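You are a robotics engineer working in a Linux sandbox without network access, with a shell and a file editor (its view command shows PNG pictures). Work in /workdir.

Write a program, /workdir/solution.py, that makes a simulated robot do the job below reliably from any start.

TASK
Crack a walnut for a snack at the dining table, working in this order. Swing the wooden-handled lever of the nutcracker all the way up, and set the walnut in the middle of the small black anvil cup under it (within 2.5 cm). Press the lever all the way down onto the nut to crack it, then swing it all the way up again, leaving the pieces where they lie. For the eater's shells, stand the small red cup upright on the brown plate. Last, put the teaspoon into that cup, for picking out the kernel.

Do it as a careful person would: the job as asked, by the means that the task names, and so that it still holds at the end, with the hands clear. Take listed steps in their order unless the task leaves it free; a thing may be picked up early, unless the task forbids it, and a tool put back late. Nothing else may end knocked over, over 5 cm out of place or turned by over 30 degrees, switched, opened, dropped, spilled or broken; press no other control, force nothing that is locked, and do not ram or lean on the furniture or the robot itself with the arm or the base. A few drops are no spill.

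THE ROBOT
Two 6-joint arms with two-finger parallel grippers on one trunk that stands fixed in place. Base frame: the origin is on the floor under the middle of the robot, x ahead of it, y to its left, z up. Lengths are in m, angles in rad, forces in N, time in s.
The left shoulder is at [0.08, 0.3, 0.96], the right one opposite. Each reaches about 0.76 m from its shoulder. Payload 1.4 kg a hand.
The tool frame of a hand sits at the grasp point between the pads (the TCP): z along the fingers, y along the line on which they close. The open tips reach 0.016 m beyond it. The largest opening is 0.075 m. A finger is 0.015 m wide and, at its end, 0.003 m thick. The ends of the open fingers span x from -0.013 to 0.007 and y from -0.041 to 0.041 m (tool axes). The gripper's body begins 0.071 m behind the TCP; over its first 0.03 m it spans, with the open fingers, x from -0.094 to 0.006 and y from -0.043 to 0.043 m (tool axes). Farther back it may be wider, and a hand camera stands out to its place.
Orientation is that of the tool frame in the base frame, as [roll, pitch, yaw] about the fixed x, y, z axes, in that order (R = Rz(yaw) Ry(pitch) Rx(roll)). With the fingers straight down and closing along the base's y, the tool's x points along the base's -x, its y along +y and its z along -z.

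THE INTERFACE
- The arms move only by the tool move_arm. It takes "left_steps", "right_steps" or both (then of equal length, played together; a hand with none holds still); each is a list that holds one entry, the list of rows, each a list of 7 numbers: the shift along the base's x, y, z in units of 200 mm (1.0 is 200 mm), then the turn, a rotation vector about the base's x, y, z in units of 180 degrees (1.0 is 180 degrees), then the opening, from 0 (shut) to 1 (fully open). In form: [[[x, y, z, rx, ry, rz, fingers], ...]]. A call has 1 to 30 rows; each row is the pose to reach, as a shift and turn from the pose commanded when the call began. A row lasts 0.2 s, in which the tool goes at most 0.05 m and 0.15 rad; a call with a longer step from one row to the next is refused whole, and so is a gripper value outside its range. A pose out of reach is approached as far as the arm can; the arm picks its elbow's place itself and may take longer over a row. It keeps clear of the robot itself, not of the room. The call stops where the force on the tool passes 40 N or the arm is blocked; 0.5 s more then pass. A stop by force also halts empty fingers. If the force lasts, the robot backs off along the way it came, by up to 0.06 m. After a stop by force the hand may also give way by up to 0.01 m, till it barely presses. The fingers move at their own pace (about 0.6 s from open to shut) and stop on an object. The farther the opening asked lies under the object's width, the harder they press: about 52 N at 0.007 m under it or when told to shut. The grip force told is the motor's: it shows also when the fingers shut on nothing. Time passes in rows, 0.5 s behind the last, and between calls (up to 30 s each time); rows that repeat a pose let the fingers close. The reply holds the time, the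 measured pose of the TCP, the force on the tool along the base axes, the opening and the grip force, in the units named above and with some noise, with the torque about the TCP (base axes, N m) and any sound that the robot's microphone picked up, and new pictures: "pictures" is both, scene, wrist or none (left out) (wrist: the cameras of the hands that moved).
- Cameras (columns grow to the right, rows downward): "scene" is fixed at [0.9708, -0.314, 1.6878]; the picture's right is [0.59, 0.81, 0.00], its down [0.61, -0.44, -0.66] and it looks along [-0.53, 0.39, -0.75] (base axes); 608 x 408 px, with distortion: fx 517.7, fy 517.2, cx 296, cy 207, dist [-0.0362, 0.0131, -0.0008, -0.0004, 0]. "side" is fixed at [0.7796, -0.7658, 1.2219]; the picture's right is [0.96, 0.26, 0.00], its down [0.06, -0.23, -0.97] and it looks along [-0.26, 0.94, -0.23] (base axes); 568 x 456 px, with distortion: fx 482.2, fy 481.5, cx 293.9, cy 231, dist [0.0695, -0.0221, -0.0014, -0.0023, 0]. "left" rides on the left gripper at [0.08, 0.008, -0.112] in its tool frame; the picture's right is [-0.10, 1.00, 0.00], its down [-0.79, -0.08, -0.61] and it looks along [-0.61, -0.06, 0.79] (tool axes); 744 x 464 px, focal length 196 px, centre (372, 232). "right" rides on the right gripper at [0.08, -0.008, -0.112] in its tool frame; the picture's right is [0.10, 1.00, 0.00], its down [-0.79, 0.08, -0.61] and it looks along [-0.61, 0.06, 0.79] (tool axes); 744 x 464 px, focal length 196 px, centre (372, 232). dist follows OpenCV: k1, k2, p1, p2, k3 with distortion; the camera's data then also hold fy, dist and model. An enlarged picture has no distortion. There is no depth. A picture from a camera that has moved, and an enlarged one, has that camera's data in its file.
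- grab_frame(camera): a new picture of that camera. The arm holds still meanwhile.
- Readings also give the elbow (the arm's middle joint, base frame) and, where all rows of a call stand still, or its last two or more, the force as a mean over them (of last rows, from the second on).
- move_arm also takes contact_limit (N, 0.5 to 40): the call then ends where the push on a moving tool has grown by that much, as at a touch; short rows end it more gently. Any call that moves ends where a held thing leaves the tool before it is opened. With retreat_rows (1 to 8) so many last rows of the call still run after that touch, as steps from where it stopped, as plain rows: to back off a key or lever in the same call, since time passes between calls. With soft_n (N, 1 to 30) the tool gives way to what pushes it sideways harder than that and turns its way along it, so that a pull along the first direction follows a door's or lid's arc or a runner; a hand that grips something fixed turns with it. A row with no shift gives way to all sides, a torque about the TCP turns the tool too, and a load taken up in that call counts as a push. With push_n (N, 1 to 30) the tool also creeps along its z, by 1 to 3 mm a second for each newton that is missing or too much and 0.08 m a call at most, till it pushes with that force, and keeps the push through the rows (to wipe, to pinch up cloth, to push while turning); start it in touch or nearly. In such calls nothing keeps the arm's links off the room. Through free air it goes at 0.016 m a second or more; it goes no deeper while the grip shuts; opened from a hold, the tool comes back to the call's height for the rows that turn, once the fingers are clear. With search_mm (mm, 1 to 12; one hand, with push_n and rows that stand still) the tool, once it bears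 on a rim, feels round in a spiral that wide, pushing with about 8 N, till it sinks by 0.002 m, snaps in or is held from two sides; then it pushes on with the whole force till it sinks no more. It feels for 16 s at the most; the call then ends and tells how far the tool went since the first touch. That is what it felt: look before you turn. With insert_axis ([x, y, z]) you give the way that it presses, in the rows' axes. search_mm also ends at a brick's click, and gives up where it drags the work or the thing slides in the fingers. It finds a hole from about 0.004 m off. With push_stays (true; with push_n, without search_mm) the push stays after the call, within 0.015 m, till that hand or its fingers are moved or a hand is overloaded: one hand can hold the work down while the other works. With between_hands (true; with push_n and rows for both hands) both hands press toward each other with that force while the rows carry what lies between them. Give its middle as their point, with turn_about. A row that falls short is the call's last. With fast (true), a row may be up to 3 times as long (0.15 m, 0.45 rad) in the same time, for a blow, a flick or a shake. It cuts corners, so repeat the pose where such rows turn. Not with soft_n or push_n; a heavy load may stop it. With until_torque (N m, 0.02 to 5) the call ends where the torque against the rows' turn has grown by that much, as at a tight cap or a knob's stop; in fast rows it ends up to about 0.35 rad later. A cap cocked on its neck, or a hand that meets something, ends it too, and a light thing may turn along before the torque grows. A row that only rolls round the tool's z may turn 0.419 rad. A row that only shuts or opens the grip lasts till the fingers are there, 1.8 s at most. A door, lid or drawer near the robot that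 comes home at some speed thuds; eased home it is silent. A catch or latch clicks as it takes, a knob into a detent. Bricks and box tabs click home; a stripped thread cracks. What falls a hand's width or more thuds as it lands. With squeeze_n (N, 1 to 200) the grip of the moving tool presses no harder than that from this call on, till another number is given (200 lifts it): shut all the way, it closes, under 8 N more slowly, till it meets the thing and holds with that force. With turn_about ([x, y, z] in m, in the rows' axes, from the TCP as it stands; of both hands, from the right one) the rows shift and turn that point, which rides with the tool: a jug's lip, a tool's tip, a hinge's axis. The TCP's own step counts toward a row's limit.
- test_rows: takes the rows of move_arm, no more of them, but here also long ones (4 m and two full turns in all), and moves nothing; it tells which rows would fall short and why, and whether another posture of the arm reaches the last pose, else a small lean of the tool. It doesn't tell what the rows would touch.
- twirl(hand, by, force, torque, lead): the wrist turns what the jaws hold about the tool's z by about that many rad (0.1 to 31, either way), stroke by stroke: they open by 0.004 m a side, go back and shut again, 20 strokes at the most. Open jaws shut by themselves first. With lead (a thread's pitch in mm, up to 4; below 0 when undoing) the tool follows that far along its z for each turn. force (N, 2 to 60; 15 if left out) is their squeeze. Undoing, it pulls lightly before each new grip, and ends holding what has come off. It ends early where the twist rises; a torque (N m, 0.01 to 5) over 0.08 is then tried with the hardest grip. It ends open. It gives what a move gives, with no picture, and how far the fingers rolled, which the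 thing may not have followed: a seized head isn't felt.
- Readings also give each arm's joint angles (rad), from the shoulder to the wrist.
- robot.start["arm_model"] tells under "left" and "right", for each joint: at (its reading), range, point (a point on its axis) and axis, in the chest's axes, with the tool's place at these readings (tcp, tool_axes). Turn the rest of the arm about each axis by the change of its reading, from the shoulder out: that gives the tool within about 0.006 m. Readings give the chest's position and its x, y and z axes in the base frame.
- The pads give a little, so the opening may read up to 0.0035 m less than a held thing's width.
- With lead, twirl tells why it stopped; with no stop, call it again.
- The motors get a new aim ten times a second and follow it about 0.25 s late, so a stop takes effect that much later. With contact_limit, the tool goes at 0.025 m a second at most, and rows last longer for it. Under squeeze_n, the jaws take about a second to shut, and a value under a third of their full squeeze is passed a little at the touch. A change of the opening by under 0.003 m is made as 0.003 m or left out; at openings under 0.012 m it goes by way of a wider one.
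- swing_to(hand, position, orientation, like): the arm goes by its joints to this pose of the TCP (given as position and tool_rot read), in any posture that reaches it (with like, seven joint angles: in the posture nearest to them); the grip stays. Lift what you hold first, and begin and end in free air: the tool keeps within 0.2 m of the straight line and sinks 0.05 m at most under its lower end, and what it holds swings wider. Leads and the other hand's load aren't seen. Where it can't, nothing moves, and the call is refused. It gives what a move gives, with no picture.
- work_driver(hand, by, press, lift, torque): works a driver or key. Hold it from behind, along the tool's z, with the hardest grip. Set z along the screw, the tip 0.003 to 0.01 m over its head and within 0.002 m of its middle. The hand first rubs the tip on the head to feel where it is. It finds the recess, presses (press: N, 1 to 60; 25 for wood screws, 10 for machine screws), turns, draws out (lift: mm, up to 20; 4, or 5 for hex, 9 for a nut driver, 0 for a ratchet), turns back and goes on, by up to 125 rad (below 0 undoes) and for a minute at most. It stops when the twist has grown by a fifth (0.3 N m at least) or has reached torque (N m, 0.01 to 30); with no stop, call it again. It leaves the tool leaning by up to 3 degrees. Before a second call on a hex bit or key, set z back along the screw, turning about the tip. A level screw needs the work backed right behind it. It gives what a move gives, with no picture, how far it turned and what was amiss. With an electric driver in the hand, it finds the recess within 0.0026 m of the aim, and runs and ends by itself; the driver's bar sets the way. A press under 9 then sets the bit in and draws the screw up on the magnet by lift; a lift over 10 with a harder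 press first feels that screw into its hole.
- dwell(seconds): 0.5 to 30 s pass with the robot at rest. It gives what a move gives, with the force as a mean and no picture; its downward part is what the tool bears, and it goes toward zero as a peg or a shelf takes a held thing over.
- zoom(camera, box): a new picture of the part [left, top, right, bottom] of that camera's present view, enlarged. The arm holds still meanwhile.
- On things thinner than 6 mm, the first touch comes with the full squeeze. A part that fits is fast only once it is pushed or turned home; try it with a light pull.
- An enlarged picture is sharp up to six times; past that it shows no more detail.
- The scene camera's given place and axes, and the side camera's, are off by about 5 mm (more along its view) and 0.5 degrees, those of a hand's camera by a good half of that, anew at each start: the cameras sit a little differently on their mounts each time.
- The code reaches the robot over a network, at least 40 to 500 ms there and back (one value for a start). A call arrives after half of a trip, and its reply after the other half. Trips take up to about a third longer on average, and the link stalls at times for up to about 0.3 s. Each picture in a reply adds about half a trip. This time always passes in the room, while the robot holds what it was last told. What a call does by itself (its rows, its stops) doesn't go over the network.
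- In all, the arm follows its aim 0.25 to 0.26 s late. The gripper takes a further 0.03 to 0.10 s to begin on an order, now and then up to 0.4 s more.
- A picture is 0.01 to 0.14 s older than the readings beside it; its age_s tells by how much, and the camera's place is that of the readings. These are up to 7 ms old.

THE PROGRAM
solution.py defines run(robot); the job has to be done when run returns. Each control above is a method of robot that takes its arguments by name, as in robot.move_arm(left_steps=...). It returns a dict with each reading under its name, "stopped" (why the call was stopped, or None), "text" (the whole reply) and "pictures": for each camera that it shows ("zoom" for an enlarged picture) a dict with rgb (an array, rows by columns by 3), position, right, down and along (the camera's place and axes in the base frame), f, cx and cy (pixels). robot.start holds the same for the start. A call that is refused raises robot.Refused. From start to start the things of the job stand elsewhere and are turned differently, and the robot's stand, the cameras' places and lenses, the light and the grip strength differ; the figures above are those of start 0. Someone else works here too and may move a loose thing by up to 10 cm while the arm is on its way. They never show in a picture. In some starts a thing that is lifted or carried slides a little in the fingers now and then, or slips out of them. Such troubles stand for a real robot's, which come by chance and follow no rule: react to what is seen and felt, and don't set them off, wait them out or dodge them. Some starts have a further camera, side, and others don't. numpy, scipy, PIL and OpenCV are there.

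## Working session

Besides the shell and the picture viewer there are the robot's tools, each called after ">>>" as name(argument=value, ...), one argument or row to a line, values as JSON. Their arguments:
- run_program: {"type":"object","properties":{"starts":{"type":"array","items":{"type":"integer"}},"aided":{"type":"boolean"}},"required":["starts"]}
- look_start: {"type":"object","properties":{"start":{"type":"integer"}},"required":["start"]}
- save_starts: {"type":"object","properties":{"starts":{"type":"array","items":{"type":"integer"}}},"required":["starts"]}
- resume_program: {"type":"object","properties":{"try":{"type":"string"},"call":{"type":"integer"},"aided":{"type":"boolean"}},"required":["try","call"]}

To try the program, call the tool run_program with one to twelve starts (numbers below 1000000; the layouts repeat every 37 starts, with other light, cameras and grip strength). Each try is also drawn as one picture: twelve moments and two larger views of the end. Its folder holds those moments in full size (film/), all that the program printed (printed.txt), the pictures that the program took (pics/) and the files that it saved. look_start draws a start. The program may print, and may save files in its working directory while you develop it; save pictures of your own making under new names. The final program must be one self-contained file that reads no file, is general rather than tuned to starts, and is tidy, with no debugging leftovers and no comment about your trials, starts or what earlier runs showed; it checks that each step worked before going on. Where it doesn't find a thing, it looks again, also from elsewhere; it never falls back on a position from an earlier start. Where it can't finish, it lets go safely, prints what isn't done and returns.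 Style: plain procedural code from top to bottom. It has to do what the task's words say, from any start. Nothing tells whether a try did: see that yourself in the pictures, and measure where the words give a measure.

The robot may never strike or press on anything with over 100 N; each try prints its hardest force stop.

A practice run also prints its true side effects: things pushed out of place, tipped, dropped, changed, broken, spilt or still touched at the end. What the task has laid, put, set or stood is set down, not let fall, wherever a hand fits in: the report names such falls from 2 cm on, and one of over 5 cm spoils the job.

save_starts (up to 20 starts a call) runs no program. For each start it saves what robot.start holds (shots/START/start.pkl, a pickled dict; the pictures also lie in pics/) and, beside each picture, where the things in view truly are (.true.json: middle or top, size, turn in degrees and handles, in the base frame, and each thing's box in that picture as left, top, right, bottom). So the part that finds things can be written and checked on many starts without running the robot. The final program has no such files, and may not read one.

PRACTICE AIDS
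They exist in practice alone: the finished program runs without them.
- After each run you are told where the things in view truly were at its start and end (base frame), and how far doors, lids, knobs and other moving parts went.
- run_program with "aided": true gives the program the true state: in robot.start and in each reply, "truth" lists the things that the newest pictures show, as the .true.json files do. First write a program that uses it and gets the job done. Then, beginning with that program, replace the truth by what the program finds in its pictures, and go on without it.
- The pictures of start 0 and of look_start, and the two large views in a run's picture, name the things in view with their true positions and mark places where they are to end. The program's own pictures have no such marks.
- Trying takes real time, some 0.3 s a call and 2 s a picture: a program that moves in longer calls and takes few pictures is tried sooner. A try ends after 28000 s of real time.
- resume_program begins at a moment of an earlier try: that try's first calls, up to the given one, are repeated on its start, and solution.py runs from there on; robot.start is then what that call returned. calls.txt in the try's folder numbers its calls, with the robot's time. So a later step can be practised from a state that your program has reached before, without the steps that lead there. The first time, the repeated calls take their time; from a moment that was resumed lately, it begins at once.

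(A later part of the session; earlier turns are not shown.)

```bash
cd /workdir && sed -n 830,1230p final.py
```

```text
# The share of a thing's outline that has to lie on edges for it to count as seen from afar, and its
# spread there: the camera's own error puts the lever aside and the plate nearer or farther.
SIGHTS = {
    "nutcracker": (0.35, SPREADS["nutcracker"]), "lever": (0.52, UNITS * (2, 0, 0, 2, 0, 1)),
    "plate": (0.6, UNITS * (6, 6, 12, 0, 0, 0)), "cup": (0.48, SPREADS["cup"]), "walnut": (0.45, SPREADS["walnut"]),
    "spoon": (0.68, SPREADS["spoon"]), "leaning spoon": (0.5, UNITS * (4, 4, 4, 10, 4, 4))}
SURELY_SEEN = 1.25  # times that share
# The least and the most hue (degrees) and chroma, in Lab, of things with a plain round outline.
COLOURS = {"cup": ((0, 6), (75, 150)), "walnut": ((40, 15), (81, 58))}


def sight_terms(name, pose):
    return SIGHTS["leaning spoon" if name == "spoon" and pose[2, 2] < 0.99 else name]


def close_up(job, camera, wide, points, margin):
    """An enlarged part of a camera's wide view, round some points."""
    pixels, reach = project(wide, points), margin * pixels_per_metre(wide, points)[:, None]
    low = np.clip((pixels - reach).min(axis=0), 0, wide.size - 60)
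    high = np.clip((pixels + reach).max(axis=0), low + 60, wide.size)
    view = make_view(job.robot.zoom(camera=camera, box=[int(edge) for edge in (*low, *high)])["pictures"]["zoom"])
    view.pose = wide.pose
    return view


def likeness(view, name, poses):
    """Fits a thing to a picture and tells how like it that is; from 1 on, it counts as seen."""
    least, spread = sight_terms(name, poses[name])
    share, count = fit(view, poses, {name: spread})[name]
    if not count:
        return 0
    parts = [carry(poses[name], part.corners) for part in SHAPES[name]]
    inside = np.vstack([0.6 * silhouette(view, corners)[0] + 0.4 * corners.mean(axis=0) for corners in parts])
    _, a, b = np.median(read_pixels(view.lab, project(view, inside)[None])[0], axis=0)
    colour = np.array([np.arctan2(b, a) / DEG, np.hypot(a, b)])
    if name in COLOURS and np.any(colour != colour.clip(*COLOURS[name])):
        return 0
    return share / least * min(1, count / (0.75 * len(inside)))


def likely_poses(view, name, others, area):
    """(likeness, pose) for the places and headings in an area where a thing best fits the edges."""
    middle = lying_at(others, name, area.mean(axis=0)[None])[0]
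    pitch = 0.008 if name in ("nutcracker", "plate") else 0.004
    edges = edge_maps(view, 0.6 * pitch * min(pixels_per_metre(view, middle), 3000))
    grid = lying_at(others, name, np.mgrid[[slice(*span, pitch) for span in area.T]].reshape(2, -1).T)
    pixels = project(view, grid)
    free = np.all((pixels > 0) & (pixels < view.size), axis=1)
    for owner, pose in others.items():
        for part in SHAPES[owner]:
            free &= ray_entry(part, carry(inv(pose), view.pose[:3, 3]), carry(inv(pose), grid)) > 0.995
    motions, found = np.tile(np.eye(4), (free.sum(), 1, 1)), []
    motions[:, :3, 3] = grid[free] - middle
    yaw_step = {"nutcracker": 5, "spoon": 5, "walnut": 120}.get(name, 360)
    for yaw in np.arange(0, 360, yaw_step) * DEG:
        pose = shift(*middle) @ turn(z=yaw)
        points, normals = map(np.vstack, zip(*[silhouette(view, carry(pose, part.corners)) for part in SHAPES[name]]))
        if len(points):
            scores = edge_scores(view, edges, points, normals, motions)
            found += [(scores[i], motions[i] @ pose) for i in np.argsort(-scores)[:150]]
    kept = []
    for _, pose in sorted(found, key=first, reverse=True):
        if len(kept) < 6 and not any(
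                norm(pose[:3, 3] - other[:3, 3]) < 0.02
                and (yaw_step > 5 or pose[:3, 0] @ other[:3, 0] > 0) for other in kept):
            kept.append(pose)
    trials = [{**others, name: pose} for pose in kept]
    return [(likeness(view, name, poses), poses[name]) for poses in trials]


def sight(job, camera, wide, name, others, candidates):
    """A thing's likeness in a close-up near one of some poses, and the other things with it added."""
    view = close_up(job, camera, wide, np.vstack([corners_of(name, pose) for pose in candidates]), 0.06)
    trials = [{**others, name: pose} for pose in candidates]
    _, poses = max([(likeness(view, name, poses), poses) for poses in trials], key=first)
    align(view, poses, name, 2 * sight_terms(name, poses[name])[1], [name])
    merit = likeness(view, name, poses)
    if merit >= 1 and name == "nutcracker":
        levers = [lever_pose(poses[name], angle) for angle in np.linspace(LEVER_DOWN, LEVER_UP, 35)]
        lever_merit, poses = sight(job, camera, wide, "lever", poses, levers)
        poses["lever"] = lever_pose(poses[name], lever_angle(poses))
        merit = min(merit, lever_merit)
    return merit, poses


def expected_poses(job, name):
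    """Where a thing last was; a spoon in the cup may have rolled over."""
    pose = job.things[name]
    if name != "spoon" or not in_place(job, name):
        return [pose]
    return [shift(*job.things["cup"][:3, 3]) @ leaning_spoon(heading(pose) + yaw * DEG, 30 * DEG, roll * DEG)
            for yaw in (-24, -12, 0, 12, 24) for roll in (0, -50, 50, -90, 90, 180)]


def search_area(job, name):
    """The whole work area or, for a thing seen before, the part round where things first lay."""
    spots = np.array(list(job.first_seen.values()))
    return np.array([spots.min(axis=0) - 0.13, spots.max(axis=0) + 0.13]) if name in job.first_seen else WORK_AREA


def search(job, camera, wide, name):
    """The best sight of a thing: where it last was, else in the search area as a whole, else in parts of it."""
    others = {other: pose for other, pose in job.things.items()
              if other != name and (other, name) != ("lever", "nutcracker")}
    best = sight(job, camera, wide, name, others, expected_poses(job, name)) if name in job.things else (0, None)
    enough = 1 if best[0] >= 1 and name != job.missed else SURELY_SEEN
    low, high = search_area(job, name)
    for counts in ((1, 1), (2, 4)):
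        if best[0] >= enough:
            break
        size, found = (high - low) / counts, []
        for tile in np.ndindex(counts):
            area = low + size * [tile, np.add(tile, 1)]
            corners = [(x, y, TABLE_Z) for x, y in itertools.product(*area.T)]
            found += likely_poses(close_up(job, camera, wide, corners, 0.07), name, others, area)
        for merit, pose in sorted(found, key=first, reverse=True)[:3]:
            if merit > 0.6 and best[0] < enough:
                best = max(best, sight(job, camera, wide, name, others, [pose]), key=first)
    return best


def wide_views(job):
    """The scene camera's view, then those of the free hands from above the table."""
    yield "scene", job.scene
    for yaw, hand in itertools.product((0, -25 * DEG), job.hands):
        if not hand.held:
            hand.opening = FULL_OPEN
            travel(job, hand, shift(0.33, 0.1 + 0.2 * hand.side, 1.0) @ tool_turn(yaw * hand.side, 25 * DEG))
            yield hand.name, look(job, hand)


def find(job, name):
    """Notes where a thing is, going by the first camera that shows it."""
    for camera, wide in wide_views(job):
        merit, things = search(job, camera, wide, name)
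        if merit >= 1:
            if name == "plate":  # its size tells how far away the camera truly is
                along = wide.pose[:3, 2] / wide.pose[2, 2]
                move_along(wide, things, shift(*along * (TABLE_Z - things[name][2, 3])), [name], True)
            job.things = things
            job.first_seen.setdefault(name, things[name][:2, 3])
            return
    raise Setback("the %s is nowhere to be seen" % name)


def survey(job):
    """Finds all things that are not in a hand, under the lever or in pieces."""
    for name in ("nutcracker", "plate", "cup", "spoon", "walnut"):
        park(job)
        if name in [hand.held for hand in job.hands]:
            continue
        if name == "walnut" and (job.cracked or in_place(job, name) and not lever_is_up(job)):
            continue
        find(job, name)
    job.missed = None
    park(job)


def lever_is_up(job):
    """Whether the lever shows at its upper stop; the more often it was led there, the more leeway."""
    return "lever" in job.things and lever_angle(job.things) < LEVER_UP + (1 + 2.5 * min(job.raises, 3)) * DEG


def lever_is_home(job):
    """Whether the lever is lower than a whole nut would let it be."""
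    return lever_angle(job.things) > LEVER_DOWN - 2.2 * DEG


def in_place(job, name):
    """Whether a thing was last seen where it belongs."""
    base = HANDLING[name].base
    if name not in job.things or base not in job.things:
        return False
    point, spot, leeway = {
        "walnut": ((0, 0, 0), np.add(ANVIL, (0, 0, WALNUT_HEIGHT)), 0.016),
        "cup": ((0, 0, 0), (0, 0, PLATE_FLOOR), 0.025),
        "spoon": (SPOON_TIP, (0, 0, CUP_FLOOR), 0.045)}[name]
    off = carry(inv(job.things[base]) @ job.things[name], point) - spot
    return norm(off[:2]) < leeway and abs(off[2]) < 0.015


# ------------------------------------------------------------------ the steps

def take(job, name):
    """Picks a thing up and gives the hand that holds it."""
    handling = HANDLING[name]
    hand, tool, _ = choose_grip(job, name, job.hands)
    hand.opening = FULL_OPEN
    travel(job, hand, raised(job.things[name] @ tool, 0.075))
    look(job, hand, name)
    hand, tool, hand.spot = choose_grip(job, name, [hand])
    hand.opening = handling.opening
    before = job.things[name]
    travel(job, hand, raised(before @ tool, handling.approach))
    look(job, hand, name)
    if name == "walnut":  # too round for its heading to be worth turning the hand again
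        job.things[name] = shift(*job.things[name][:3, 3]) @ turn(z=heading(before))
    goal = job.things[name] @ tool
    settle(job, hand, raised(goal, handling.approach - 0.008), 0.003)
    try:
        settle(job, hand, raised(goal, 0.001))
        if handling.bear_down:
            press_down(job, hand, handling.bear_down)
        set_fingers(job, hand, 0, handling.squeeze)
        if not handling.thinnest < width(job, hand) < handling.thickest:
            raise Setback("the fingers missed the %s" % name)
    except Setback:
        set_fingers(job, hand, handling.opening)
        move(job, hand, [raised(goal, 0.06)])
        raise
    hand.held, hand.grip = name, inv(tool)
    lay = job.things.pop(name)
    move(job, hand, [raised(goal, 0.03)])
    look(job, hand)
    if norm((tool @ hand.grip)[:3, 3]) > 0.014:
        set_down(job, hand, lay @ inv(hand.grip))
        raise Setback("the %s slid in the fingers" % name)
    return hand


def put(job, hand):
    """Carries a hand's load over its place, looks until both stay as seen, and sets it down."""
    name, place = hand.held, None
    handling = HANDLING[name]
    drawn_back = shift(x=-0.02 if name == "spoon" else 0)
    for stand_off in (handling.stand_off, 0, 0, 0, 0):
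        if place is None or place_risk(job, hand, name, hand.grip, place) == np.inf:
            _, place = choose_place(job, hand, name, hand.grip)
        if place is None:
            break
        aimed = job.things[handling.base] @ place
        travel(job, hand, backed_off(raised(aimed @ drawn_back @ inv(hand.grip), handling.hover), stand_off))
        aimed = aimed @ inv(hand.grip)
        look(job, hand, handling.base)
        goal = job.things[handling.base] @ place @ inv(hand.grip)
        steady = not stand_off and norm(difference(aimed, goal) / UNITS) < 14
        if steady and place_risk(job, hand, name, hand.grip, place) < np.inf:
            set_down(job, hand, goal)
            return
    put_back(job, hand)
    raise Setback("the %s cannot be brought to its place in this grip" % name)


def put_back(job, hand):
    goal = hand.spot @ inv(hand.grip)
    travel(job, hand, raised(goal, 0.028))
    look(job, hand)
    set_down(job, hand, hand.spot @ inv(hand.grip))


def set_down(job, hand, goal):
    """Lowers a hand to a pose, lets go of its load and draws back."""
    name, pose = hand.held, goal @ hand.grip
    handling = HANDLING[name]
    settle(job, hand, raised(goal, 0.012), 0.003)
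    settle(job, hand, goal)
    hand.held, job.things[name] = None, pose
    if name != "spoon" or not in_place(job, name):
        job.things[name] = shift(*pose[:3, 3]) @ turn(z=heading(pose))
    set_fingers(job, hand, width(job, hand) + handling.release)
    move(job, hand, [raised(goal, 0.01), raised(backed_off(goal, 0.04), 0.025)])


def face_handle(job, hand, hold, opening):
    """Brings the fingertips up to the lever's handle and gives the hand's pose round it."""
    for distance, hand.opening in ((0.076, FULL_OPEN), (0.042, opening)):
        travel(job, hand, backed_off(on_handle(job, hold, lever_angle(job.things)), distance))
        look(job, hand, "lever")
    goal = on_handle(job, hold, lever_angle(job.things))
    settle(job, hand, backed_off(goal, 0.034), 0.0025)
    return goal


def check_handle(job, hand):
    if not 0.018 < width(job, hand) < 0.028:
        raise Setback("the lever's handle is not in the fingers")


def leave_handle(job, hand, distance):
    set_fingers(job, hand, ROUND_HANDLE)
    move(job, hand, [backed_off(true_pose(job, hand), distance)])


def swing_lever(job, end, beyond):
    """Leads the lever, in a light grip, a little beyond an angle and lets it go there."""
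    hand, hold = choose_lever_hold(job, 38, LEVER_UP)
    goal = face_handle(job, hand, hold, ROUND_HANDLE)
    try:
        settle(job, hand, raised(goal, 0.003), 0.003)
        set_fingers(job, hand, 0, 7)
        check_handle(job, hand)
        angles = [*np.linspace(lever_angle(job.things), end + beyond, 27), end + beyond, end]
        move(job, hand, [on_handle(job, hold, angle) for angle in angles], 0.02)
        check_handle(job, hand)
    finally:
        _, ahead, up = carry(inv(job.things["nutcracker"]), true_pose(job, hand)[:3, 3]) - PIVOT
        job.things["lever"] = lever_pose(job.things["nutcracker"], np.arctan2(-up, -ahead))
        leave_handle(job, hand, 0.07)


def press_lever(job):
    """Bears on the handle with the fingertips astride it, and sees whether the lever then sinks home."""
    hand, hold = choose_lever_hold(job, 10, LEVER_LEVEL)
    goal = face_handle(job, hand, hold, ASTRIDE_HANDLE)
    if lever_is_home(job) and not job.presses:
        del job.things["walnut"]
        raise Setback("the walnut is no longer under the lever")
    astride = backed_off(goal, 0.025)
    try:
        move(job, hand, [backed_off(astride, -0.015)])
        for force in (8, 16, 28):
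            press_down(job, hand, force)
            if norm(difference(astride, true_pose(job, hand))[:3]) > 0.018 + 0.0012 * force:
                raise Setback("the lever does not bear the hand")
        job.presses += 1
        press_down(job, hand, CRACKING_FORCE, 0.048, fast=job.presses > 1)
    finally:
        with suppress(Setback):  # the robot stops when the handle leaves the fingertips
            move(job, hand, [astride])
        leave_handle(job, hand, 0.04)
    job.reading = job.robot.dwell(seconds=2)
    job.things["lever"] = lever_pose(job.things["nutcracker"], (lever_angle(job.things) + LEVER_DOWN) / 2)
    look(job, hand, "lever")
    job.cracked = lever_is_home(job)
    if job.cracked:
        del job.things["walnut"]


def open_steps(job):
    """What is still to do, in order, going by what was last seen and felt."""
    nut_in = job.cracked or in_place(job, "walnut")
    return [step for step, done in (
        ("raise the lever", nut_in or lever_is_up(job)),
        ("place the walnut", nut_in),
        ("crack the walnut", job.cracked),
        ("raise the lever", job.cracked and lever_is_up(job)),
        ("place the cup", in_place(job, "cup")),
        ("place the spoon", in_place(job, "spoon"))) if not done]


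def do_step(job, step):
    action, _, name = step.split()
    if action == "raise":
        swing_lever(job, LEVER_UP, -3 * DEG)
        job.raises += 1
    elif action == "crack" and lever_angle(job.things) < -12 * DEG:
        job.raises = 0
        swing_lever(job, 3 * DEG, 2 * DEG)
    elif action == "crack":
        press_lever(job)
    else:
        holders = [hand for hand in job.hands if hand.held == name]
        put(job, holders[0] if holders else take(job, name))


def new_job(robot):
    job = SimpleNamespace(robot=robot, reading=robot.start, things={}, first_seen={}, missed=None,
                          scene=make_view(robot.start["pictures"]["scene"]),
                          hands=[], raises=0, presses=0, cracked=False)
    for name, side in zip(HANDS, (1, -1)):
        hand = SimpleNamespace(name=name, side=side, error=np.zeros(6), mount_error=np.eye(4),
                               mount_known=False, opening=FULL_OPEN, held=None, grip=None, spot=None)
        hand.aim = read_pose(job, hand)
        job.hands.append(hand)
    return job


def let_go(job):
    """Puts back what the hands hold, or else down where they are, and takes them clear."""
    for hand in job.hands:
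        if hand.held:
            with suppress(Setback):
                put_back(job, hand)
        if hand.held:
            below = lying_at(job.things, hand.held, (true_pose(job, hand) @ hand.grip)[None, :2, 3])[0]
            set_down(job, hand, shift(*below - hand.spot[:3, 3]) @ hand.spot @ inv(hand.grip))
    park(job)


def run(robot):
    job = new_job(robot)
    setbacks = []
    for _ in range(ROUNDS):
        try:
            survey(job)
            if not open_steps(job):
                print("The job is done.")
                return
            do_step(job, open_steps(job)[0])
        except (Setback, robot.Refused) as trouble:
            print("Setback:", trouble)
            setbacks.append(str(trouble))
            if setbacks.count(str(trouble)) > 5:
                break
    try:
        let_go(job)
    except (Setback, robot.Refused) as trouble:
        print("The hands may not be clear:", trouble)
    print("Not done:", ", ".join(open_steps(job)) or "the last check")
```

```bash
cd /workdir && cat runs/031_start86/printed.txt; echo ----; cat runs/031_start86/dbg.txt | cut -c1-220 | head -150
```

```text
Setback: stopped in row 11 (right hand): the held thing left the tool; the commanded pose is now the measured one
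The job is done.
----
0 travel left [395.2 299.4 887.6] way ([200.0 400.0 970.0]) 50
1 travel right [398.0 -297.1 884.1] way ([200.0 -400.0 970.0]) 50
4 sight scene (nutcracker,0.397,903,944,35.7,48.1,16.1) [592.3 -57.4 760.0] -0.0427 
5 sight scene (lever,0.886,287,380,25.1,7.06,3.17) [594.0 37.6 834.0] 10.9 
6 sight scene (nutcracker,0.454,896,945,37,48.1,17) [593.9 -57.4 760.0] -180 
7 sight scene (lever,0.433,211,344,25.5,14.4,3.76) [613.7 -152.6 834.0] -12.7 NO
8 sight scene (nutcracker,0.405,903,944,35.7,48.2,16) [592.3 -57.5 760.0] -0.135 
9 sight scene (lever,0.887,287,380,25.2,6.93,3.2) [594.0 37.5 834.0] 10.9 
18 sight scene (nutcracker,0.391,903,944,35.5,47.8,16) [592.3 -57.4 760.0] -0.0579 
19 sight scene (lever,0.889,287,380,25,6.88,3.11) [594.0 37.6 834.0] 10.9 
20 sight scene (nutcracker,0.451,897,945,37.1,47.9,17) [593.9 -57.3 760.0] -180 
21 sight scene (lever,0.44,211,344,25.2,13.7,3.7) [613.6 -152.7 833.9] -12.8 NO
22 sight scene (nutcracker,0.382,896,945,39.5,48.8,18.7) [593.9 -99.1 760.0] 180 
23 sight scene (lever,0.435,197,336,23.8,45.2,7.23) [608.6 -194.4 834.0] -2.6 NO
25 sight scene (plate,0.989,314,314,33.8,41.3,17.2) [671.1 206.3 752.0] 8.04e-12 
25 gauge 7.97
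27 sight scene (cup,0.935,180,180,20.6,34,32.8) [469.5 246.4 760.0] 2.14e-12 
29 sight scene (spoon,0.959,157,162,62.9,44.2,4.89) [461.4 59.9 760.0] 137 
31 sight scene (walnut,0.813,70,70,49.9,63.1,33.5) [483.6 -103.5 774.5] -142 
31    TRUE lever 10
31    TRUE nutcracker [600.0 -65.0 799.0] 0 0
31    TRUE plate [681.0 202.0 772.0] 13 0
31    TRUE cup [473.0 238.0 783.0] -167 0
31    TRUE walnut [488.0 -112.0 775.0] 39 14
31    TRUE spoon [466.0 52.0 762.0] 136 2
31 ===== raise the lever
31 lever hold right ((0,0,0,0),0.272,0.0146)
31 travel right [202.7 -401.4 970.1] way ([546.3 -218.9 844.0]) 3.99
33 mount right [-1.0 -0.1 -2.7] han:(0.835,155)
34 look right [-8.8 8.6 -4.8] [-0.6 1.6 1.6] nut:(0.87,301) lev:(0.895,187) wal:(0.597,36)
34 travel right [534.5 -213.3 839.6] way ([567.3 -214.1 821.2]) -3.47e-15
36 look right [-9.0 9.9 -5.1] [-0.9 1.9 1.5] nut:(0.813,277) lev:(0.908,168) wal:(0.657,24)
36    EST lever 10
36    TRUE lever 10
~37   settle [2.0 1.1 -1.3] [0.2 -0.4 0.0] (-6.1,-0.1,2.5)
~38   settle [1.0 -0.2 -0.4] [0.1 -0.4 -0.2] (-4.5,-0.6,2.4)
38   settled [1.0 -0.2 -0.4] (-4.5,-0.6,2.4)
~39   settle [2.5 2.4 -2.1] [0.1 -0.3 -0.2] (-5,-1.1,3.2)
~40   settle [-1.1 -0.5 -2.8] [0.2 0.5 0.1] (-2.8,-0.6,1.1)
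~41   settle [-0.1 -0.4 1.9] [0.1 -0.1 0.1] (-5,-0.3,1)
41   settled [-0.1 -0.4 1.9] (-5,-0.3,1)
42 fingers 0 21.7 6.8
44 STOP stopped in row 11 (right hand): the held thing left the tool; the commanded pose is now the measured one
46 fingers 0.044 44.4 0.1
47 SETBACK stopped in row 11 (right hand): the held thing left the tool; the commanded pose is now the measured one
47 travel right [527.8 -23.8 1071.1] way ([200.0 -400.0 970.0]) 11
49 sight scene (nutcracker,0.638,905,944,38.3,47.8,17.2) [602.4 -59.0 760.0] 2.93 
50 sight scene (lever,0.94,306,383,27.3,-4.95,3.76) [597.7 35.9 834.0] -74.8 
51 sight scene (plate,0.988,314,314,33.8,40.9,17.1) [677.4 210.2 760.2] 9.45e-12 
51 gauge -0.211
52 sight scene (cup,0.941,180,180,20.7,34.2,32.9) [469.4 246.3 760.0] 4.43e-12 
53 sight scene (spoon,0.968,157,162,62.9,44.3,4.86) [461.3 60.1 760.0] 137 
54 sight scene (walnut,0.765,49,70,32,-1.6,3.81) [483.8 -103.0 774.5] -144 NO
56 sight scene (walnut,0.311,59,70,41.6,48,21.4) [563.6 56.6 794.5] -59.3 NO
57 sight scene (walnut,0.391,69,69,46.1,48.7,20.2) [665.4 -149.5 794.5] 105 NO
66 sight scene (walnut,0.747,50,70,32.2,-2.28,3.83) [483.8 -103.1 774.5] -144 NO
67 sight scene (walnut,0.385,70,69,46.1,48.6,20.2) [665.4 -149.5 794.5] 105 NO
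68 sight scene (walnut,0.377,71,71,32.3,62.7,37.2) [388.1 327.8 774.5] -137 NO
68 travel left [202.2 401.3 970.5] way ([330.0 300.0 1000.0]) 50
70 mount left [-4.5 0.9 -0.9] han:(0.851,154)
71 look left [-11.0 11.4 8.0] [2.6 -2.8 0.7] wal:(0.633,35) nut:(0.88,331) lev:(0.73,88) pla:(0.966,97) cup:(0.818,96) spo:(0.87,82)
72 sight left (walnut,0.696,68,69,42.2,64.9,22.8) [483.2 -106.6 774.5] -158 
72 travel left [317.5 313.2 1007.1] way ([200.0 400.0 970.0]) 50
73    TRUE lever -75
73    TRUE nutcracker [607.0 -67.0 799.0] 3 0
73    TRUE plate [681.0 202.0 772.0] 13 0
73    TRUE cup [473.0 238.0 783.0] -167 0
73    TRUE walnut [488.0 -112.0 775.0] 39 14
73    TRUE spoon [466.0 52.0 762.0] 136 2
73 ===== place the walnut
73 grip walnut right 0.465 [25.2 39.9 -2.3 -2.8]
73 travel right [199.4 -399.3 968.5] way ([477.4 -108.9 852.2]) 21.3
75 look right [-4.9 1.5 -7.4] [-1.2 1.3 2.2] nut:(0.853,528) lev:(0.957,23) pla:(0.286,84) cup:(0.848,119) spo:(0.637,145) wal:(0.659,71)
75 grip walnut right 0.402 [22.8 39.4 7.3 8.8]
75 travel right [478.1 -121.4 850.4] way ([474.2 -110.4 819.2]) 0
77 look right [-5.6 3.4 -7.3] [-1.0 1.1 2.5] nut:(0.853,462) lev:(0.764,46) pla:(0.337,56) cup:(0.829,99) spo:(0.766,130) wal:(0.677,69)
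~78   settle [-2.0 -2.4 -5.6] [-0.4 0.5 0.0] (0.8,2.3,2.8)
~79   settle [0.5 -0.6 -0.4] [-0.0 0.0 0.1] (0.5,1.5,2.3)
79   settled [0.5 -0.6 -0.4] (0.5,1.5,2.3)
79    TRUE walnut [488.0 -112.0 775.0] 39 14
79    EST walnut [478.2 -107.9 774.5] -146
~80   settle [-1.7 -1.6 -5.3] [-0.2 0.4 0.0] (-1.4,1.1,3)
~81   settle [0.3 -1.0 -0.1] [-0.1 0.1 -0.0] (-1.4,-0.3,2.1)
81   settled [0.3 -1.0 -0.1] (-1.4,-0.3,2.1)
82 fingers 0 30.2 16.2
82   took [-0.3 1.0 1.1 0.1 -0.1 0.0]
82    TRUE walnut [487.0 -112.0 775.0] 39 15
84 look right [-5.6 2.8 -8.5] [-0.9 1.1 2.6] nut:(0.769,362) lev:(0.875,8) pla:(0.454,59) cup:(0.852,98) spo:(0.865,128) loa:(0.621,49)
84   regrip [0.3 -0.0 0.2 0.0 0.0 0.0]
84   place 0.343
84 travel right [469.0 -112.7 797.8] way ([469.0 -112.7 822.8],[593.7 -39.9 846.7],[593.7 -39.9 846.7]) 2.08e-14
86 look right [-5.9 4.1 -7.8] [-0.7 0.4 2.0] nut:(0.815,670) lev:(0.641,69) pla:(0.226,46) cup:(0.845,90) spo:(0.669,134) loa:(0.498,49)
86   regrip [-0.2 0.0 -0.1 0.0 0.0 0.0]
86 travel right [525.1 -76.8 837.1] way ([593.7 -39.9 846.7]) 2.08e-14
88 look right [-4.3 2.8 -7.6] [0.1 0.3 1.7] nut:(0.776,543) lev:(0.921,58) pla:(0.253,108) cup:(0.793,87) spo:(0.445,141) loa:(0.573,49)
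88   regrip [0.3 -0.0 0.2 0.0 -0.0 0.0]
88    REL walnut est [-4.8 -21.9 59.5] 10.8 -103 true [-3.3 -14.8 61.0] 21 83
88   risk 0.359 [0.0 10.0 -105.0] [19.7 32.1 40.6 46.0] [-0.0 0.0 0.3 -0.0 0.0 0.0]
88 travel right [594.8 -40.6 851.5] way ([598.5 -17.4 827.6]) 0
90 look right [-2.6 -0.2 -8.1] [-0.1 0.3 1.6] nut:(0.734,522) lev:(0.831,39) pla:(0.288,101) cup:(0.869,90) spo:(0.46,146) loa:(0.651,49)
90   regrip [0.3 -0.0 0.2 -0.0 0.0 -0.0]
90    REL walnut est [1.9 -3.0 40.0] 10.1 -102 true [3.7 3.9 42.0] 21 84
90   risk 0.334 [0.0 10.0 -105.0] [19.8 32.1 40.6 46.0] [-0.0 0.0 0.4 0.0 -0.0 -0.0]
~91   settle [-3.0 2.4 -8.7] [-0.1 0.8 -0.0] (-9.3,-3.3,1.7)
~92   settle [0.8 -0.7 0.4] [-0.0 -0.1 -0.1] (-2.6,-1.3,0.7)
92   settled [0.8 -0.7 0.4] (-2.6,-1.3,0.7)
~93   settle [-0.8 -0.4 -7.3] [-0.2 0.3 -0.0] (-9.7,-1.8,1.9)
~94   settle [-0.0 -0.1 0.2] [-0.2 0.3 -0.0] (2.2,-0.2,1.3)
94   settled [-0.0 -0.1 0.2] (2.2,-0.2,1.3)
94    REL walnut est [0.0 1.1 15.3] 10.2 -102 true [0.9 8.0 17.0] 21 83
95 fingers 0.0442 44.4 0.1
95    TRUE walnut [604.0 -12.0 806.0] 85 20
96 travel right [591.5 -45.9 849.3] way ([200.0 -400.0 970.0]) 2.49
98 sight scene (nutcracker,0.634,891,944,38.5,48.4,17.6) [601.9 -59.0 760.0] 2.65 
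99 sight scene (lever,0.939,305,383,27.2,-2.9,3.81) [597.7 35.9 834.0] -74.8 
100 sight scene (plate,0.984,314,314,34,41.2,17.2) [677.0 210.0 759.6] 8.77e-12 
100 gauge 0.449
101 sight scene (cup,0.934,180,180,20.4,34.2,32.8) [469.6 246.5 760.0] 4.56e-12 
102 sight scene (spoon,0.974,157,162,63.1,43.6,4.81) [461.3 60.0 760.0] 137 
103 sight scene (walnut,0.892,57,71,47.6,62.6,31.8) [601.3 -3.6 805.5] -92.6 
103    TRUE lever -75
103    TRUE nutcracker [607.0 -67.0 799.0] 3 0
103    TRUE plate [681.0 202.0 772.0] 13 0
103    TRUE cup [473.0 238.0 783.0] -167 0
103    TRUE walnut [604.0 -12.0 806.0] 85 20
103    TRUE spoon [466.0 52.0 762.0] 136 2
103 ===== crack the walnut
103 lever hold right ((0,0,0,0),0.296,0.0146)
103 travel right [200.6 -398.2 966.6] way ([526.6 -33.0 1075.3]) 23.2
105 look right [-0.2 5.8 -13.5] [-3.2 -0.6 0.4] lev:(0.854,185)
105 travel right [526.8 -30.9 1068.4] way ([560.6 -31.5 1075.2]) 0
107 look right [-1.8 7.8 -13.4] [-3.1 -0.2 0.5] lev:(0.882,165)
107    EST lever -74.8
107    TRUE lever -75
~108   settle [3.0 0.2 -0.4] [-0.0 0.1 0.0] (-3.2,-1.4,1.3)
~109   settle [0.6 0.3 -0.5] [-0.1 0.2 -0.0] (-5.4,-1.4,-0.9)
109   settled [0.6 0.3 -0.5] (-5.4,-1.4,-0.9)
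~110   settle [3.8 -0.1 -3.4] [-0.3 0.6 -0.1] (-4.9,-3.4,-1.7)
~111   settle [-0.6 -0.3 -1.2] [-0.0 0.2 -0.0] (0.2,1.1,1.1)
111   settled [-0.6 -0.3 -1.2] (0.2,1.1,1.1)
112 fingers 0 21.2 6.1
114 swung (2.8,-1.8,0) 22
114    TRUE lever 3
114    TRUE nutcracker [606.0 -67.0 799.0] 3 0
115 fingers 0.044 43.8 0
116 travel right [570.2 -221.5 864.8] way ([200.0 -400.0 970.0]) 12.5
118 sight scene (nutcracker,0.59,905,944,36.3,48.6,16) [600.8 -59.5 760.0] 2.07 
119 sight scene (lever,0.85,293,383,26,2.77,3.12) [597.8 35.5 834.0] 5.27 
120 sight scene (plate,0.992,314,314,34,41.1,17.2) [677.5 210.3 760.3] 3.98e-12 
120 gauge -0.307
```

```bash
cd /workdir && cat runs/031_start91/printed.txt; ls runs/031_start91; cat dev/dbg.py; cat dev/build.sh; cat dev/ed.py
```

```text
Setback: the cup cannot be brought to its place in this grip
The job is done.
calls.txt
dbg.txt
film
film.png
fit
log.pkl
looks.pkl
pics
printed.txt
solution.py
import os as _os, sys as _sys, time as _time
_sys.path.insert(0,'/workdir/dev')
from logrobot import Logged
_J=[None]; _F=[None]; _T0=_time.time()
NAMES={'nutcracker':'lever nutcracker','plate':'nut dish','cup':'custard cup','walnut':'walnut','spoon':'teaspoon'}
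def _fmt(a):
    if isinstance(a,np.ndarray): return '['+' '.join('%.1f'%x for x in a.ravel())+']'
    if isinstance(a,dict): return ' '.join('%s:%s'%(k[:3],_fmt(v)) for k,v in a.items() if not(isinstance(v,tuple) and v[1]==0))
    if isinstance(a,(tuple,list)): return '('+','.join(_fmt(x) for x in a)+')'
    if isinstance(a,(float,np.floating)): return '%.3g'%a
    return str(a)
def dbg(*a,level=1):
    s=' '.join(_fmt(x) for x in a)
    if _J[0] is None:
        if level<2: print(s)
        return
    if _F[0] is None: _F[0]=open('dbg.txt','w')
    _F[0].write('%s%d %s\n'%('~' if level>1 else '',_J[0].n,s)); _F[0].flush()
def draw(view,poses,shapes=None):
    im=(cv2.cvtColor(view.lab,cv2.COLOR_Lab2BGR)*255).clip(0,255).astype(np.uint8)
    for n in poses:
        for u in project(view,outline(view,[n],poses,shapes or SHAPES)[0]): cv2.circle(im,tuple(np.round(u*8).astype(int).tolist()),6,(0,255,0),-1,shift=3)
    return im
def dbg_view(job,view,poses,shapes=None):
    if _J[0] is None: return
    _os.makedirs('fit',exist_ok=True); cv2.imwrite('fit/%03d.jpg'%_J[0].n,draw(view,poses,shapes))
def truth_things(T):
    out={}
    for n,k in NAMES.items():
        if k in T: out[n]=shift(*T[k]['centre'][:2],T[k]['centre'][2] if n=='walnut' else TABLE_Z)@turn(z=T[k]['yaw']*DEG)
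    out['lever']=lever_pose(out['nutcracker'],T['nutcracker lever']['now']*DEG)
    return out
def dbg_truth(*names):
    if _J[0] is None: return
    T=_J[0].truth
    for n in names:
        if n=='lever' and T: dbg('   TRUE lever',T['nutcracker lever']['now'])
        elif NAMES.get(n) in T: t=T[NAMES[n]]; dbg('   TRUE',n,np.array(t['centre'])*1e3,t['yaw'],t['tilt'])
import pickle as _pk, re as _re
def dbg_reply(job,hand):
    r=job.reading
    if r['stopped']: dbg('STOP',r['stopped'])
    extra=[l for l in r['text'].split('\n') if _re.search('sound|heard|thud|crack|click|short|reach',l)]
    if extra: dbg('TEXT',extra)
def dbg_state(job,hand,view,poses,target):
    if _J[0] is None: return
    with open('looks.pkl','ab') as f: _pk.dump(dict(n=_J[0].n,hand=dict(vars(hand)),things=dict(job.things),target=target,reading={k:v for k,v in job.reading.items() if k!='pictures'},truth=dict(_J[0].truth)),f)
PICS=False
def dbg_pic(job,hand): dbg_zoom(job,true_pose(job,hand)[:3,3])
def dbg_zoom(job,p):
    if _J[0] is None or not PICS: return
    c='side' if 'side' in job.robot.start['pictures'] else 'scene'
    v=make_view(job.robot.start['pictures'][c]); u=project(v,p); r=0.11*pixels_per_metre(v,p)
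    lo,hi=np.clip(u-r,0,v.size),np.clip(u+r,0,v.size)
    if min(hi-lo)>20:
        im=job.robot.zoom(camera=c,box=[int(a) for a in (*lo,*hi)])['pictures']['zoom']['rgb']
        _os.makedirs('near',exist_ok=True); cv2.imwrite('near/%03d.jpg'%_J[0].n,im[...,::-1])
def dbg_rel(job,hand,name,base):
    if _J[0] is None or not _J[0].truth: return
    T=_J[0].truth; mid={'cup':(0,0,.0225),'spoon':(0,0,.003),'walnut':(0,0,0)}[name]
    P=true_pose(job,hand)@hand.grip; e=carry(P,mid); t=np.array(T[NAMES[name]]['centre'])
    B=job.things[base]; TB=truth_things(T)[base]
    if base=='nutcracker': e,t=carry(inv(B),e)-ANVIL,carry(inv(TB),t)-ANVIL
    else: e,t=e-(*B[:2,3],TABLE_Z),t-TB[:3,3]
    dbg('   REL',name,'est',e*1e3,np.arccos(P[2,2])/DEG,heading(P)/DEG,'true',t*1e3,T[NAMES[name]]['tilt'],T[NAMES[name]]['yaw'])
def dbg_end(job):
    dbg('END',job.reading['time_s'],_time.time()-_T0,_time.process_time())
cd /workdir/dev; cat p1.py p3.py p4.py p2.py p5.py dbg.py > ../solution.py
cat p1.py p3.py p4.py p2.py p5.py | grep -v '#D$' > ../final.py
python -m py_compile ../solution.py ../final.py
def sub(f,a,b,n=1):
    s=open(f).read(); assert s.count(a)>=1,(f,a); assert n==0 or s.count(a)==n,(f,a,s.count(a)); open(f,'w').write(s.replace(a,b))
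def cut(f,a,b,new=''):
    s=open(f).read(); i=s.index(a); j=s.index(b,i) if b else len(s); open(f,'w').write(s[:i]+new+s[j:])
```

```bash
cd /workdir && grep -n "place the cup" runs/031_start91/dbg.txt; awk '/===== place the cup/{c++} c>=1' runs/031_start91/dbg.txt | grep -v '^~' | cut -c1-200 | head -110
```

```text
204:126 ===== place the cup
255:155 ===== place the cup
126 ===== place the cup
126 grip cup left 0.282 [9.8 47.3 -18.7 -16.5]
126 travel left [202.6 401.7 970.1] way ([491.8 332.4 864.5]) 9.63
128 mount left [-5.3 -0.6 1.2] han:(0.858,153)
129 look left [12.8 8.3 1.9] [0.8 -1.3 -1.3] nut:(0.698,378) lev:(0.841,89) pla:(0.877,168) cup:(0.797,170) spo:(0.663,138)
129 grip cup left 0.213 [-7.2 43.8 5.0 5.2]
129 travel left [502.7 344.8 866.6] way ([477.0 257.8 835.0]) 0
131 look left [13.9 6.6 -1.0] [0.4 -1.2 -1.8] nut:(0.758,488) lev:(0.851,79) pla:(0.835,144) cup:(0.785,180) spo:(0.814,118)
133   settled [-0.1 -0.2 0.3] (-1.3,0.8,0.5)
133    TRUE cup [468.0 290.0 783.0] -18 0
133    EST cup [482.2 295.5 760.0] -2.62e-11
135   settled [-0.5 -1.0 -0.7] (-1.5,-0.1,1.8)
136 fingers 0 8.5 38.3
136   took [1.1 2.0 1.3 0.4 -0.2 0.0]
136    TRUE cup [462.0 291.0 783.0] -10 1
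138 look left [13.9 6.7 -0.8] [0.4 -0.7 -1.9] nut:(0.76,453) lev:(0.919,38) pla:(0.628,88) spo:(0.781,131) loa:(0.842,151)
138   regrip [4.7 -0.5 2.2 -0.0 -5.1 -2.0]
138   place inf
138 travel left [470.1 258.8 809.5] way ([480.9 257.5 822.1]) 4.78
140 look left [12.5 5.3 0.9] [0.3 -0.8 -1.9] nut:(0.756,471) lev:(0.887,42) pla:(0.714,88) spo:(0.782,136) loa:(0.864,152)
140   regrip [0.6 -0.6 -0.8 0.3 0.9 0.6]
141   settled [1.4 0.1 -0.3] (-0.6,0.2,2.4)
147   settled [-1.5 -0.2 -0.8] (-0.6,-1,3.3)
147    REL cup est [-233.0 106.7 23.4] 0.209 0.0238 true [-229.0 105.0 24.0] 1 -13
148 fingers 0.0272 27.1 0
148    TRUE cup [471.0 290.0 783.0] -13 0
149 SETBACK the cup cannot be brought to its place in this grip
149 travel left [462.4 259.3 848.7] way ([200.0 400.0 970.0]) 1.38
151 sight scene (nutcracker,0.721,900,942,33.8,53.5,19) [626.5 -65.8 760.0] 5.31 
152 sight scene (lever,0.912,252,355,29.2,42.1,11.6) [617.8 28.8 834.0] -75.2 
153 sight scene (plate,0.991,314,314,34.2,49.5,21.4) [717.0 187.5 759.6] -5.4e-11 
153 gauge 0.442
154 sight scene (cup,0.867,179,179,20.6,36.9,41.2) [489.0 293.7 760.0] -3e-11 
155 sight scene (spoon,0.941,141,162,46.3,56.8,8.24) [475.2 39.4 760.0] 65.8 
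155    TRUE lever -75
155    TRUE nutcracker [613.0 -68.0 799.0] 6 0
155    TRUE plate [700.0 186.0 772.0] -98 0
155    TRUE cup [471.0 290.0 783.0] -13 0
155    TRUE walnut [-20250.0 42145.0 -99985.0] 66 17
155    TRUE spoon [461.0 35.0 762.0] 66 2
155 ===== place the cup
155 grip cup left 0.213 [-7.6 43.7 5.3 5.5]
155 travel left [202.4 401.6 969.9] way ([484.0 254.7 865.0]) 9.42
157 look left [14.5 5.7 -1.1] [0.5 -1.1 -1.6] nut:(0.74,541) lev:(0.78,112) pla:(0.82,168) cup:(0.829,180) spo:(0.85,109)
157 grip cup left 0.201 [-7.5 43.8 5.2 5.4]
157 travel left [485.1 259.3 863.0] way ([481.3 255.7 835.0]) 0
159 look left [14.5 5.3 -1.1] [0.5 -1.1 -1.8] nut:(0.779,503) lev:(0.878,83) pla:(0.804,162) cup:(0.749,180) spo:(0.784,110)
161   settled [-0.4 -1.2 -0.4] (1.2,0.7,1.2)
161    TRUE cup [471.0 290.0 783.0] -13 0
161    EST cup [485.9 295.0 760.0] -3.06e-11
163   settled [-0.1 -0.6 0.7] (0.2,-0.7,1.9)
164 fingers 0 9.9 38.2
164   took [0.6 1.3 0.8 0.3 -0.2 0.0]
164    TRUE cup [466.0 291.0 783.0] -5 0
166 look left [13.7 5.0 -0.8] [0.4 -0.7 -2.1] nut:(0.771,459) lev:(0.877,39) pla:(0.581,89) spo:(0.802,125) loa:(0.825,153)
166   regrip [5.2 -0.6 -0.2 -0.7 -2.1 -2.4]
166   place 0.207
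166 travel left [473.8 258.7 808.7] way ([473.8 258.7 833.7],[684.2 159.3 857.6],[684.2 159.3 832.6]) 0
168 look left [13.5 6.4 -0.4] [0.4 -1.0 -1.6] nut:(0.747,507) lev:(0.776,66) pla:(0.85,89) spo:(0.859,104) loa:(0.852,153)
168   regrip [0.4 -0.4 -1.0 -1.9 1.1 -2.7]
168 travel left [533.1 235.4 837.1] way ([533.1 235.4 849.1],[684.2 159.3 844.6],[684.2 159.3 832.6]) 0
170 look left [14.9 1.4 -4.9] [0.0 -1.3 -0.7] nut:(0.633,577) lev:(0.496,71) pla:(0.878,95) spo:(0.931,47) loa:(0.845,151)
170   regrip [0.0 -1.7 -0.4 1.0 -0.9 -2.0]
170 travel left [603.2 199.7 839.0] way ([603.2 199.7 851.0],[684.2 159.3 832.6],[684.2 159.3 832.6]) -0.677
172 look left [14.2 6.5 -1.5] [0.6 -0.7 -1.6] nut:(0.796,684) lev:(0.951,90) pla:(0.97,201) loa:(0.873,151)
172   regrip [0.5 0.2 -0.2 -2.1 0.6 0.2]
172    REL cup est [-15.1 13.4 62.9] 2.67 -24.7 true [-14.0 13.0 61.0] 3 -36
172   risk 0.0683 [0.0 0.0 -30.0] [-9.8 39.7 -17.0 -22.4] [-2.0 1.1 1.3 -1.7 0.5 -1.3]
172 travel left [682.1 170.5 832.6] way ([685.8 159.0 825.6]) 0
174 look left [13.9 6.0 -1.3] [0.6 -0.8 -1.6] nut:(0.741,672) lev:(0.967,58) pla:(0.968,188) loa:(0.83,153)
174   regrip [-0.1 0.7 -1.2 -0.2 -0.3 -1.2]
174    REL cup est [-11.0 5.2 56.3] 1.51 -28.5 true [-9.0 5.0 54.0] 2 -41
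174   risk 0.0844 [0.0 0.0 -30.0] [-10.0 39.5 -16.9 -23.6] [-0.3 -0.9 -1.4 0.7 -0.2 -1.0]
178   settled [0.0 2.0 -0.5] (12.7,-1.4,-3.5)
181   settled [-0.4 0.1 -1.2] (-4.7,0.2,0.4)
181    REL cup est [-7.7 -0.1 29.6] 0.123 -29.8 true [-6.0 -3.0 28.0] 1 -43
182 fingers 0.0295 29.4 0.1
182    TRUE cup [694.0 183.0 788.0] -43 0
183 travel left [667.4 174.1 843.5] way ([200.0 400.0 970.0]) 0.611
185 sight scene (nutcracker,0.729,900,942,33.8,53.6,19.1) [626.7 -65.8 760.0] 5.33 
186 sight scene (lever,0.913,252,355,29.1,42.6,11.9) [618.0 28.8 834.0] -75.3 
187 sight scene (plate,0.98,314,314,22.4,43.8,22.2) [718.1 185.7 762.2] -5.76e-11 
187 gauge -2.17
188 sight scene (cup,0.93,180,180,19.1,35.3,35.1) [710.5 183.2 766.0] -30 
189 sight scene (spoon,0.936,141,162,45.4,57,8.37) [475.0 39.5 760.0] 65.8 
189    TRUE lever -75
189    TRUE nutcracker [613.0 -68.0 799.0] 6 0
189    TRUE plate [700.0 186.0 772.0] -98 0
189    TRUE cup [694.0 183.0 788.0] -43 0
189    TRUE walnut [-20250.0 42145.0 -99985.0] 66 17
189    TRUE spoon [461.0 35.0 762.0] 66 2
189 ===== place the spoon
189 grip spoon left 0.236 [-29.0 1.7 -19.9 -84.9]
189 travel left [204.3 402.1 968.5] way ([479.6 49.9 851.7]) 34.5
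191 look left [14.5 7.7 -1.0] [-0.7 -0.5 -1.4] nut:(0.858,674) lev:(0.852,109) spo:(0.947,147)
191 grip spoon left 0.234 [-29.0 1.7 -19.9 -85.0]
191 travel left [483.4 56.7 856.9] way ([478.2 50.8 801.7]) 0
193 look left [13.5 7.8 -0.4] [-0.5 -0.2 -1.2] nut:(0.762,639) lev:(0.935,37) spo:(0.955,157)
195   settled [-0.9 -0.1 -0.9] (-0.6,1.1,0.8)
195    TRUE spoon [461.0 35.0 762.0] 66 2
195    EST spoon [472.1 40.1 760.0] 66
198   settled [-0.4 -1.0 0.6] (-4.1,1.4,3.5)
200 fingers 0 5.4 32.8
200   took [-0.3 3.6 0.3 0.1 0.3 0.2]
200    TRUE spoon [459.0 36.0 762.0] 66 2
202 look left [11.2 7.3 -0.6] [-0.4 -0.1 -1.5] nut:(0.659,603) lev:(0.781,10) loa:(0.948,85)
202   regrip [2.1 0.0 0.1 -0.4 3.8 0.0]
202   place 0.0602
202 travel left [474.0 53.4 799.4] way ([414.0 53.4 811.4],[611.9 177.7 874.8],[731.9 177.7 874.8]) -2.06
204 look left [12.1 6.3 -1.3] [-0.3 -0.4 -1.2] nut:(0.708,641) lev:(0.877,132) loa:(0.92,90)
```

```bash
cd /workdir && awk 'length>115 {print FILENAME": "FNR": "length}' final.py; python -m pyflakes final.py 2>&1 | head; python -m pylint --version 2>&1 | head -1; grep -n "#D$" dev/p[1-5].py | cut -c1-170
```

```text
final.py: 559: 117
final.py: 777: 122
final.py: 835: 116
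final.py: 887: 118
python3.13: No module named pyflakes
python3.13: No module named pylint
dev/p2.py:40:    view.note = (name, share, count, len(inside), _, *colour)  #D
dev/p2.py:83:    dbg('sight', camera, getattr(view, 'note', name), poses[name][:3, 3] * 1e3, lever_angle(poses) / DEG if name == 'lever' else heading(poses[name]) / DEG, 
dev/p2.py:145:                dbg('gauge', (TABLE_Z - things[name][2, 3]) * 1e3)  #D
dev/p2.py:164:    dbg_truth('lever', *NAMES)  #D
dev/p3.py:73:        dbg_reply(job, hand)  #D
dev/p3.py:96:        dbg('  settle', missing[:3] * 1e3, missing[3:] / DEG, job.reading[hand.name + '_wrist_force'], level=2)  #D
dev/p3.py:99:            dbg('  TOUCH', missing[:3] * 1e3, job.reading[hand.name + '_wrist_force'])  #D
dev/p3.py:105:    dbg('  settled', difference(true_pose(job, hand), goal)[:3] * 1e3, job.reading[hand.name + '_wrist_force'])  #D
dev/p3.py:116:    dbg('fingers', opening, width(job, hand) * 1e3, job.reading[hand.name + '_finger_force'])  #D
dev/p3.py:208:    dbg('travel', hand.name, start[:3, 3] * 1e3, 'way', [w[:3, 3] * 1e3 for w in best[1]] if best[1] else None, best[0] * 1e3)  #D
dev/p3.py:251:    dbg('mount', hand.name, (inv(poses["hand"]) @ pose)[:3, 3] * 1e3, support)  #D
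dev/p3.py:268:    dbg_state(job, hand, view, poses, target)  #D
dev/p3.py:284:    dbg('look', hand.name, error[:3] * 1e3, error[3:] / DEG, support)  #D
dev/p3.py:285:    dbg_view(job, view, poses, shapes)  #D
dev/p3.py:294:        dbg('  regrip', difference(hand.grip, inv(poses["hand"]) @ poses["load"] @ seat) * np.repeat([1e3, 1 / DEG], 3))  #D
dev/p4.py:123:    dbg('grip', name, hand and hand.name, cost, hand and posture(hand, job.things[name] @ tool)[0] / DEG)  #D
dev/p4.py:132:            dbg('stopover', name, reaching[0][0].name, spot[:3, 3] * 1e3, heading(spot) / DEG)  #D
dev/p4.py:158:            options[-1] += ((changes, spare, gap),)  #D
dev/p4.py:161:    dbg('lever hold', max(options, key=first)[1].name, max(options, key=first)[3])  #D
dev/p5.py:21:    dbg_truth(name); dbg('   EST', name, job.things[name][:3, 3] * 1e3, heading(job.things[name]) / DEG)  #D
dev/p5.py:26:        dbg_pic(job, hand)  #D
dev/p5.py:34:    dbg('  took', difference(goal, true_pose(job, hand)) / UNITS); dbg_pic(job, hand); dbg_truth(name)  #D
dev/p5.py:53:            dbg('  place', _)  #D
dev/p5.py:61:        dbg_rel(job, hand, name, handling.base)  #D
dev/p5.py:62:        dbg('  risk', place_risk(job, hand, name, hand.grip, place), Rotation.from_matrix(place[:3, :3]).as_euler('xyz') / DEG, posture(hand, goal)[0] / DEG,
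dev/p5.py:84:    dbg_pic(job, hand); dbg_rel(job, hand, name, handling.base)  #D
dev/p5.py:89:    dbg_pic(job, hand); dbg_truth(name)  #D
dev/p5.py:99:    dbg('   EST lever', lever_angle(job.things) / DEG); dbg_truth('lever')  #D
dev/p5.py:124:        dbg('swung', job.reading[hand.name + '_wrist_force'], width(job, hand) * 1e3); dbg_truth('lever', 'nutcracker')  #D
dev/p5.py:144:            dbg('press', force, difference(astride, true_pose(job, hand))[:3] * 1e3, job.reading.get(hand.name + '_mean force'), width(job, hand) * 1e3, _J[
dev/p5.py:157:    dbg('cracked', job.cracked, lever_angle(job.things) / DEG); dbg_truth('lever')  #D
dev/p5.py:176:    dbg('=====', step)  #D
dev/p5.py:215:    robot = Logged(robot); _J[0] = robot  #D
dev/p5.py:223:                dbg_end(job)  #D
dev/p5.py:228:            dbg('SETBACK', trouble)  #D
```

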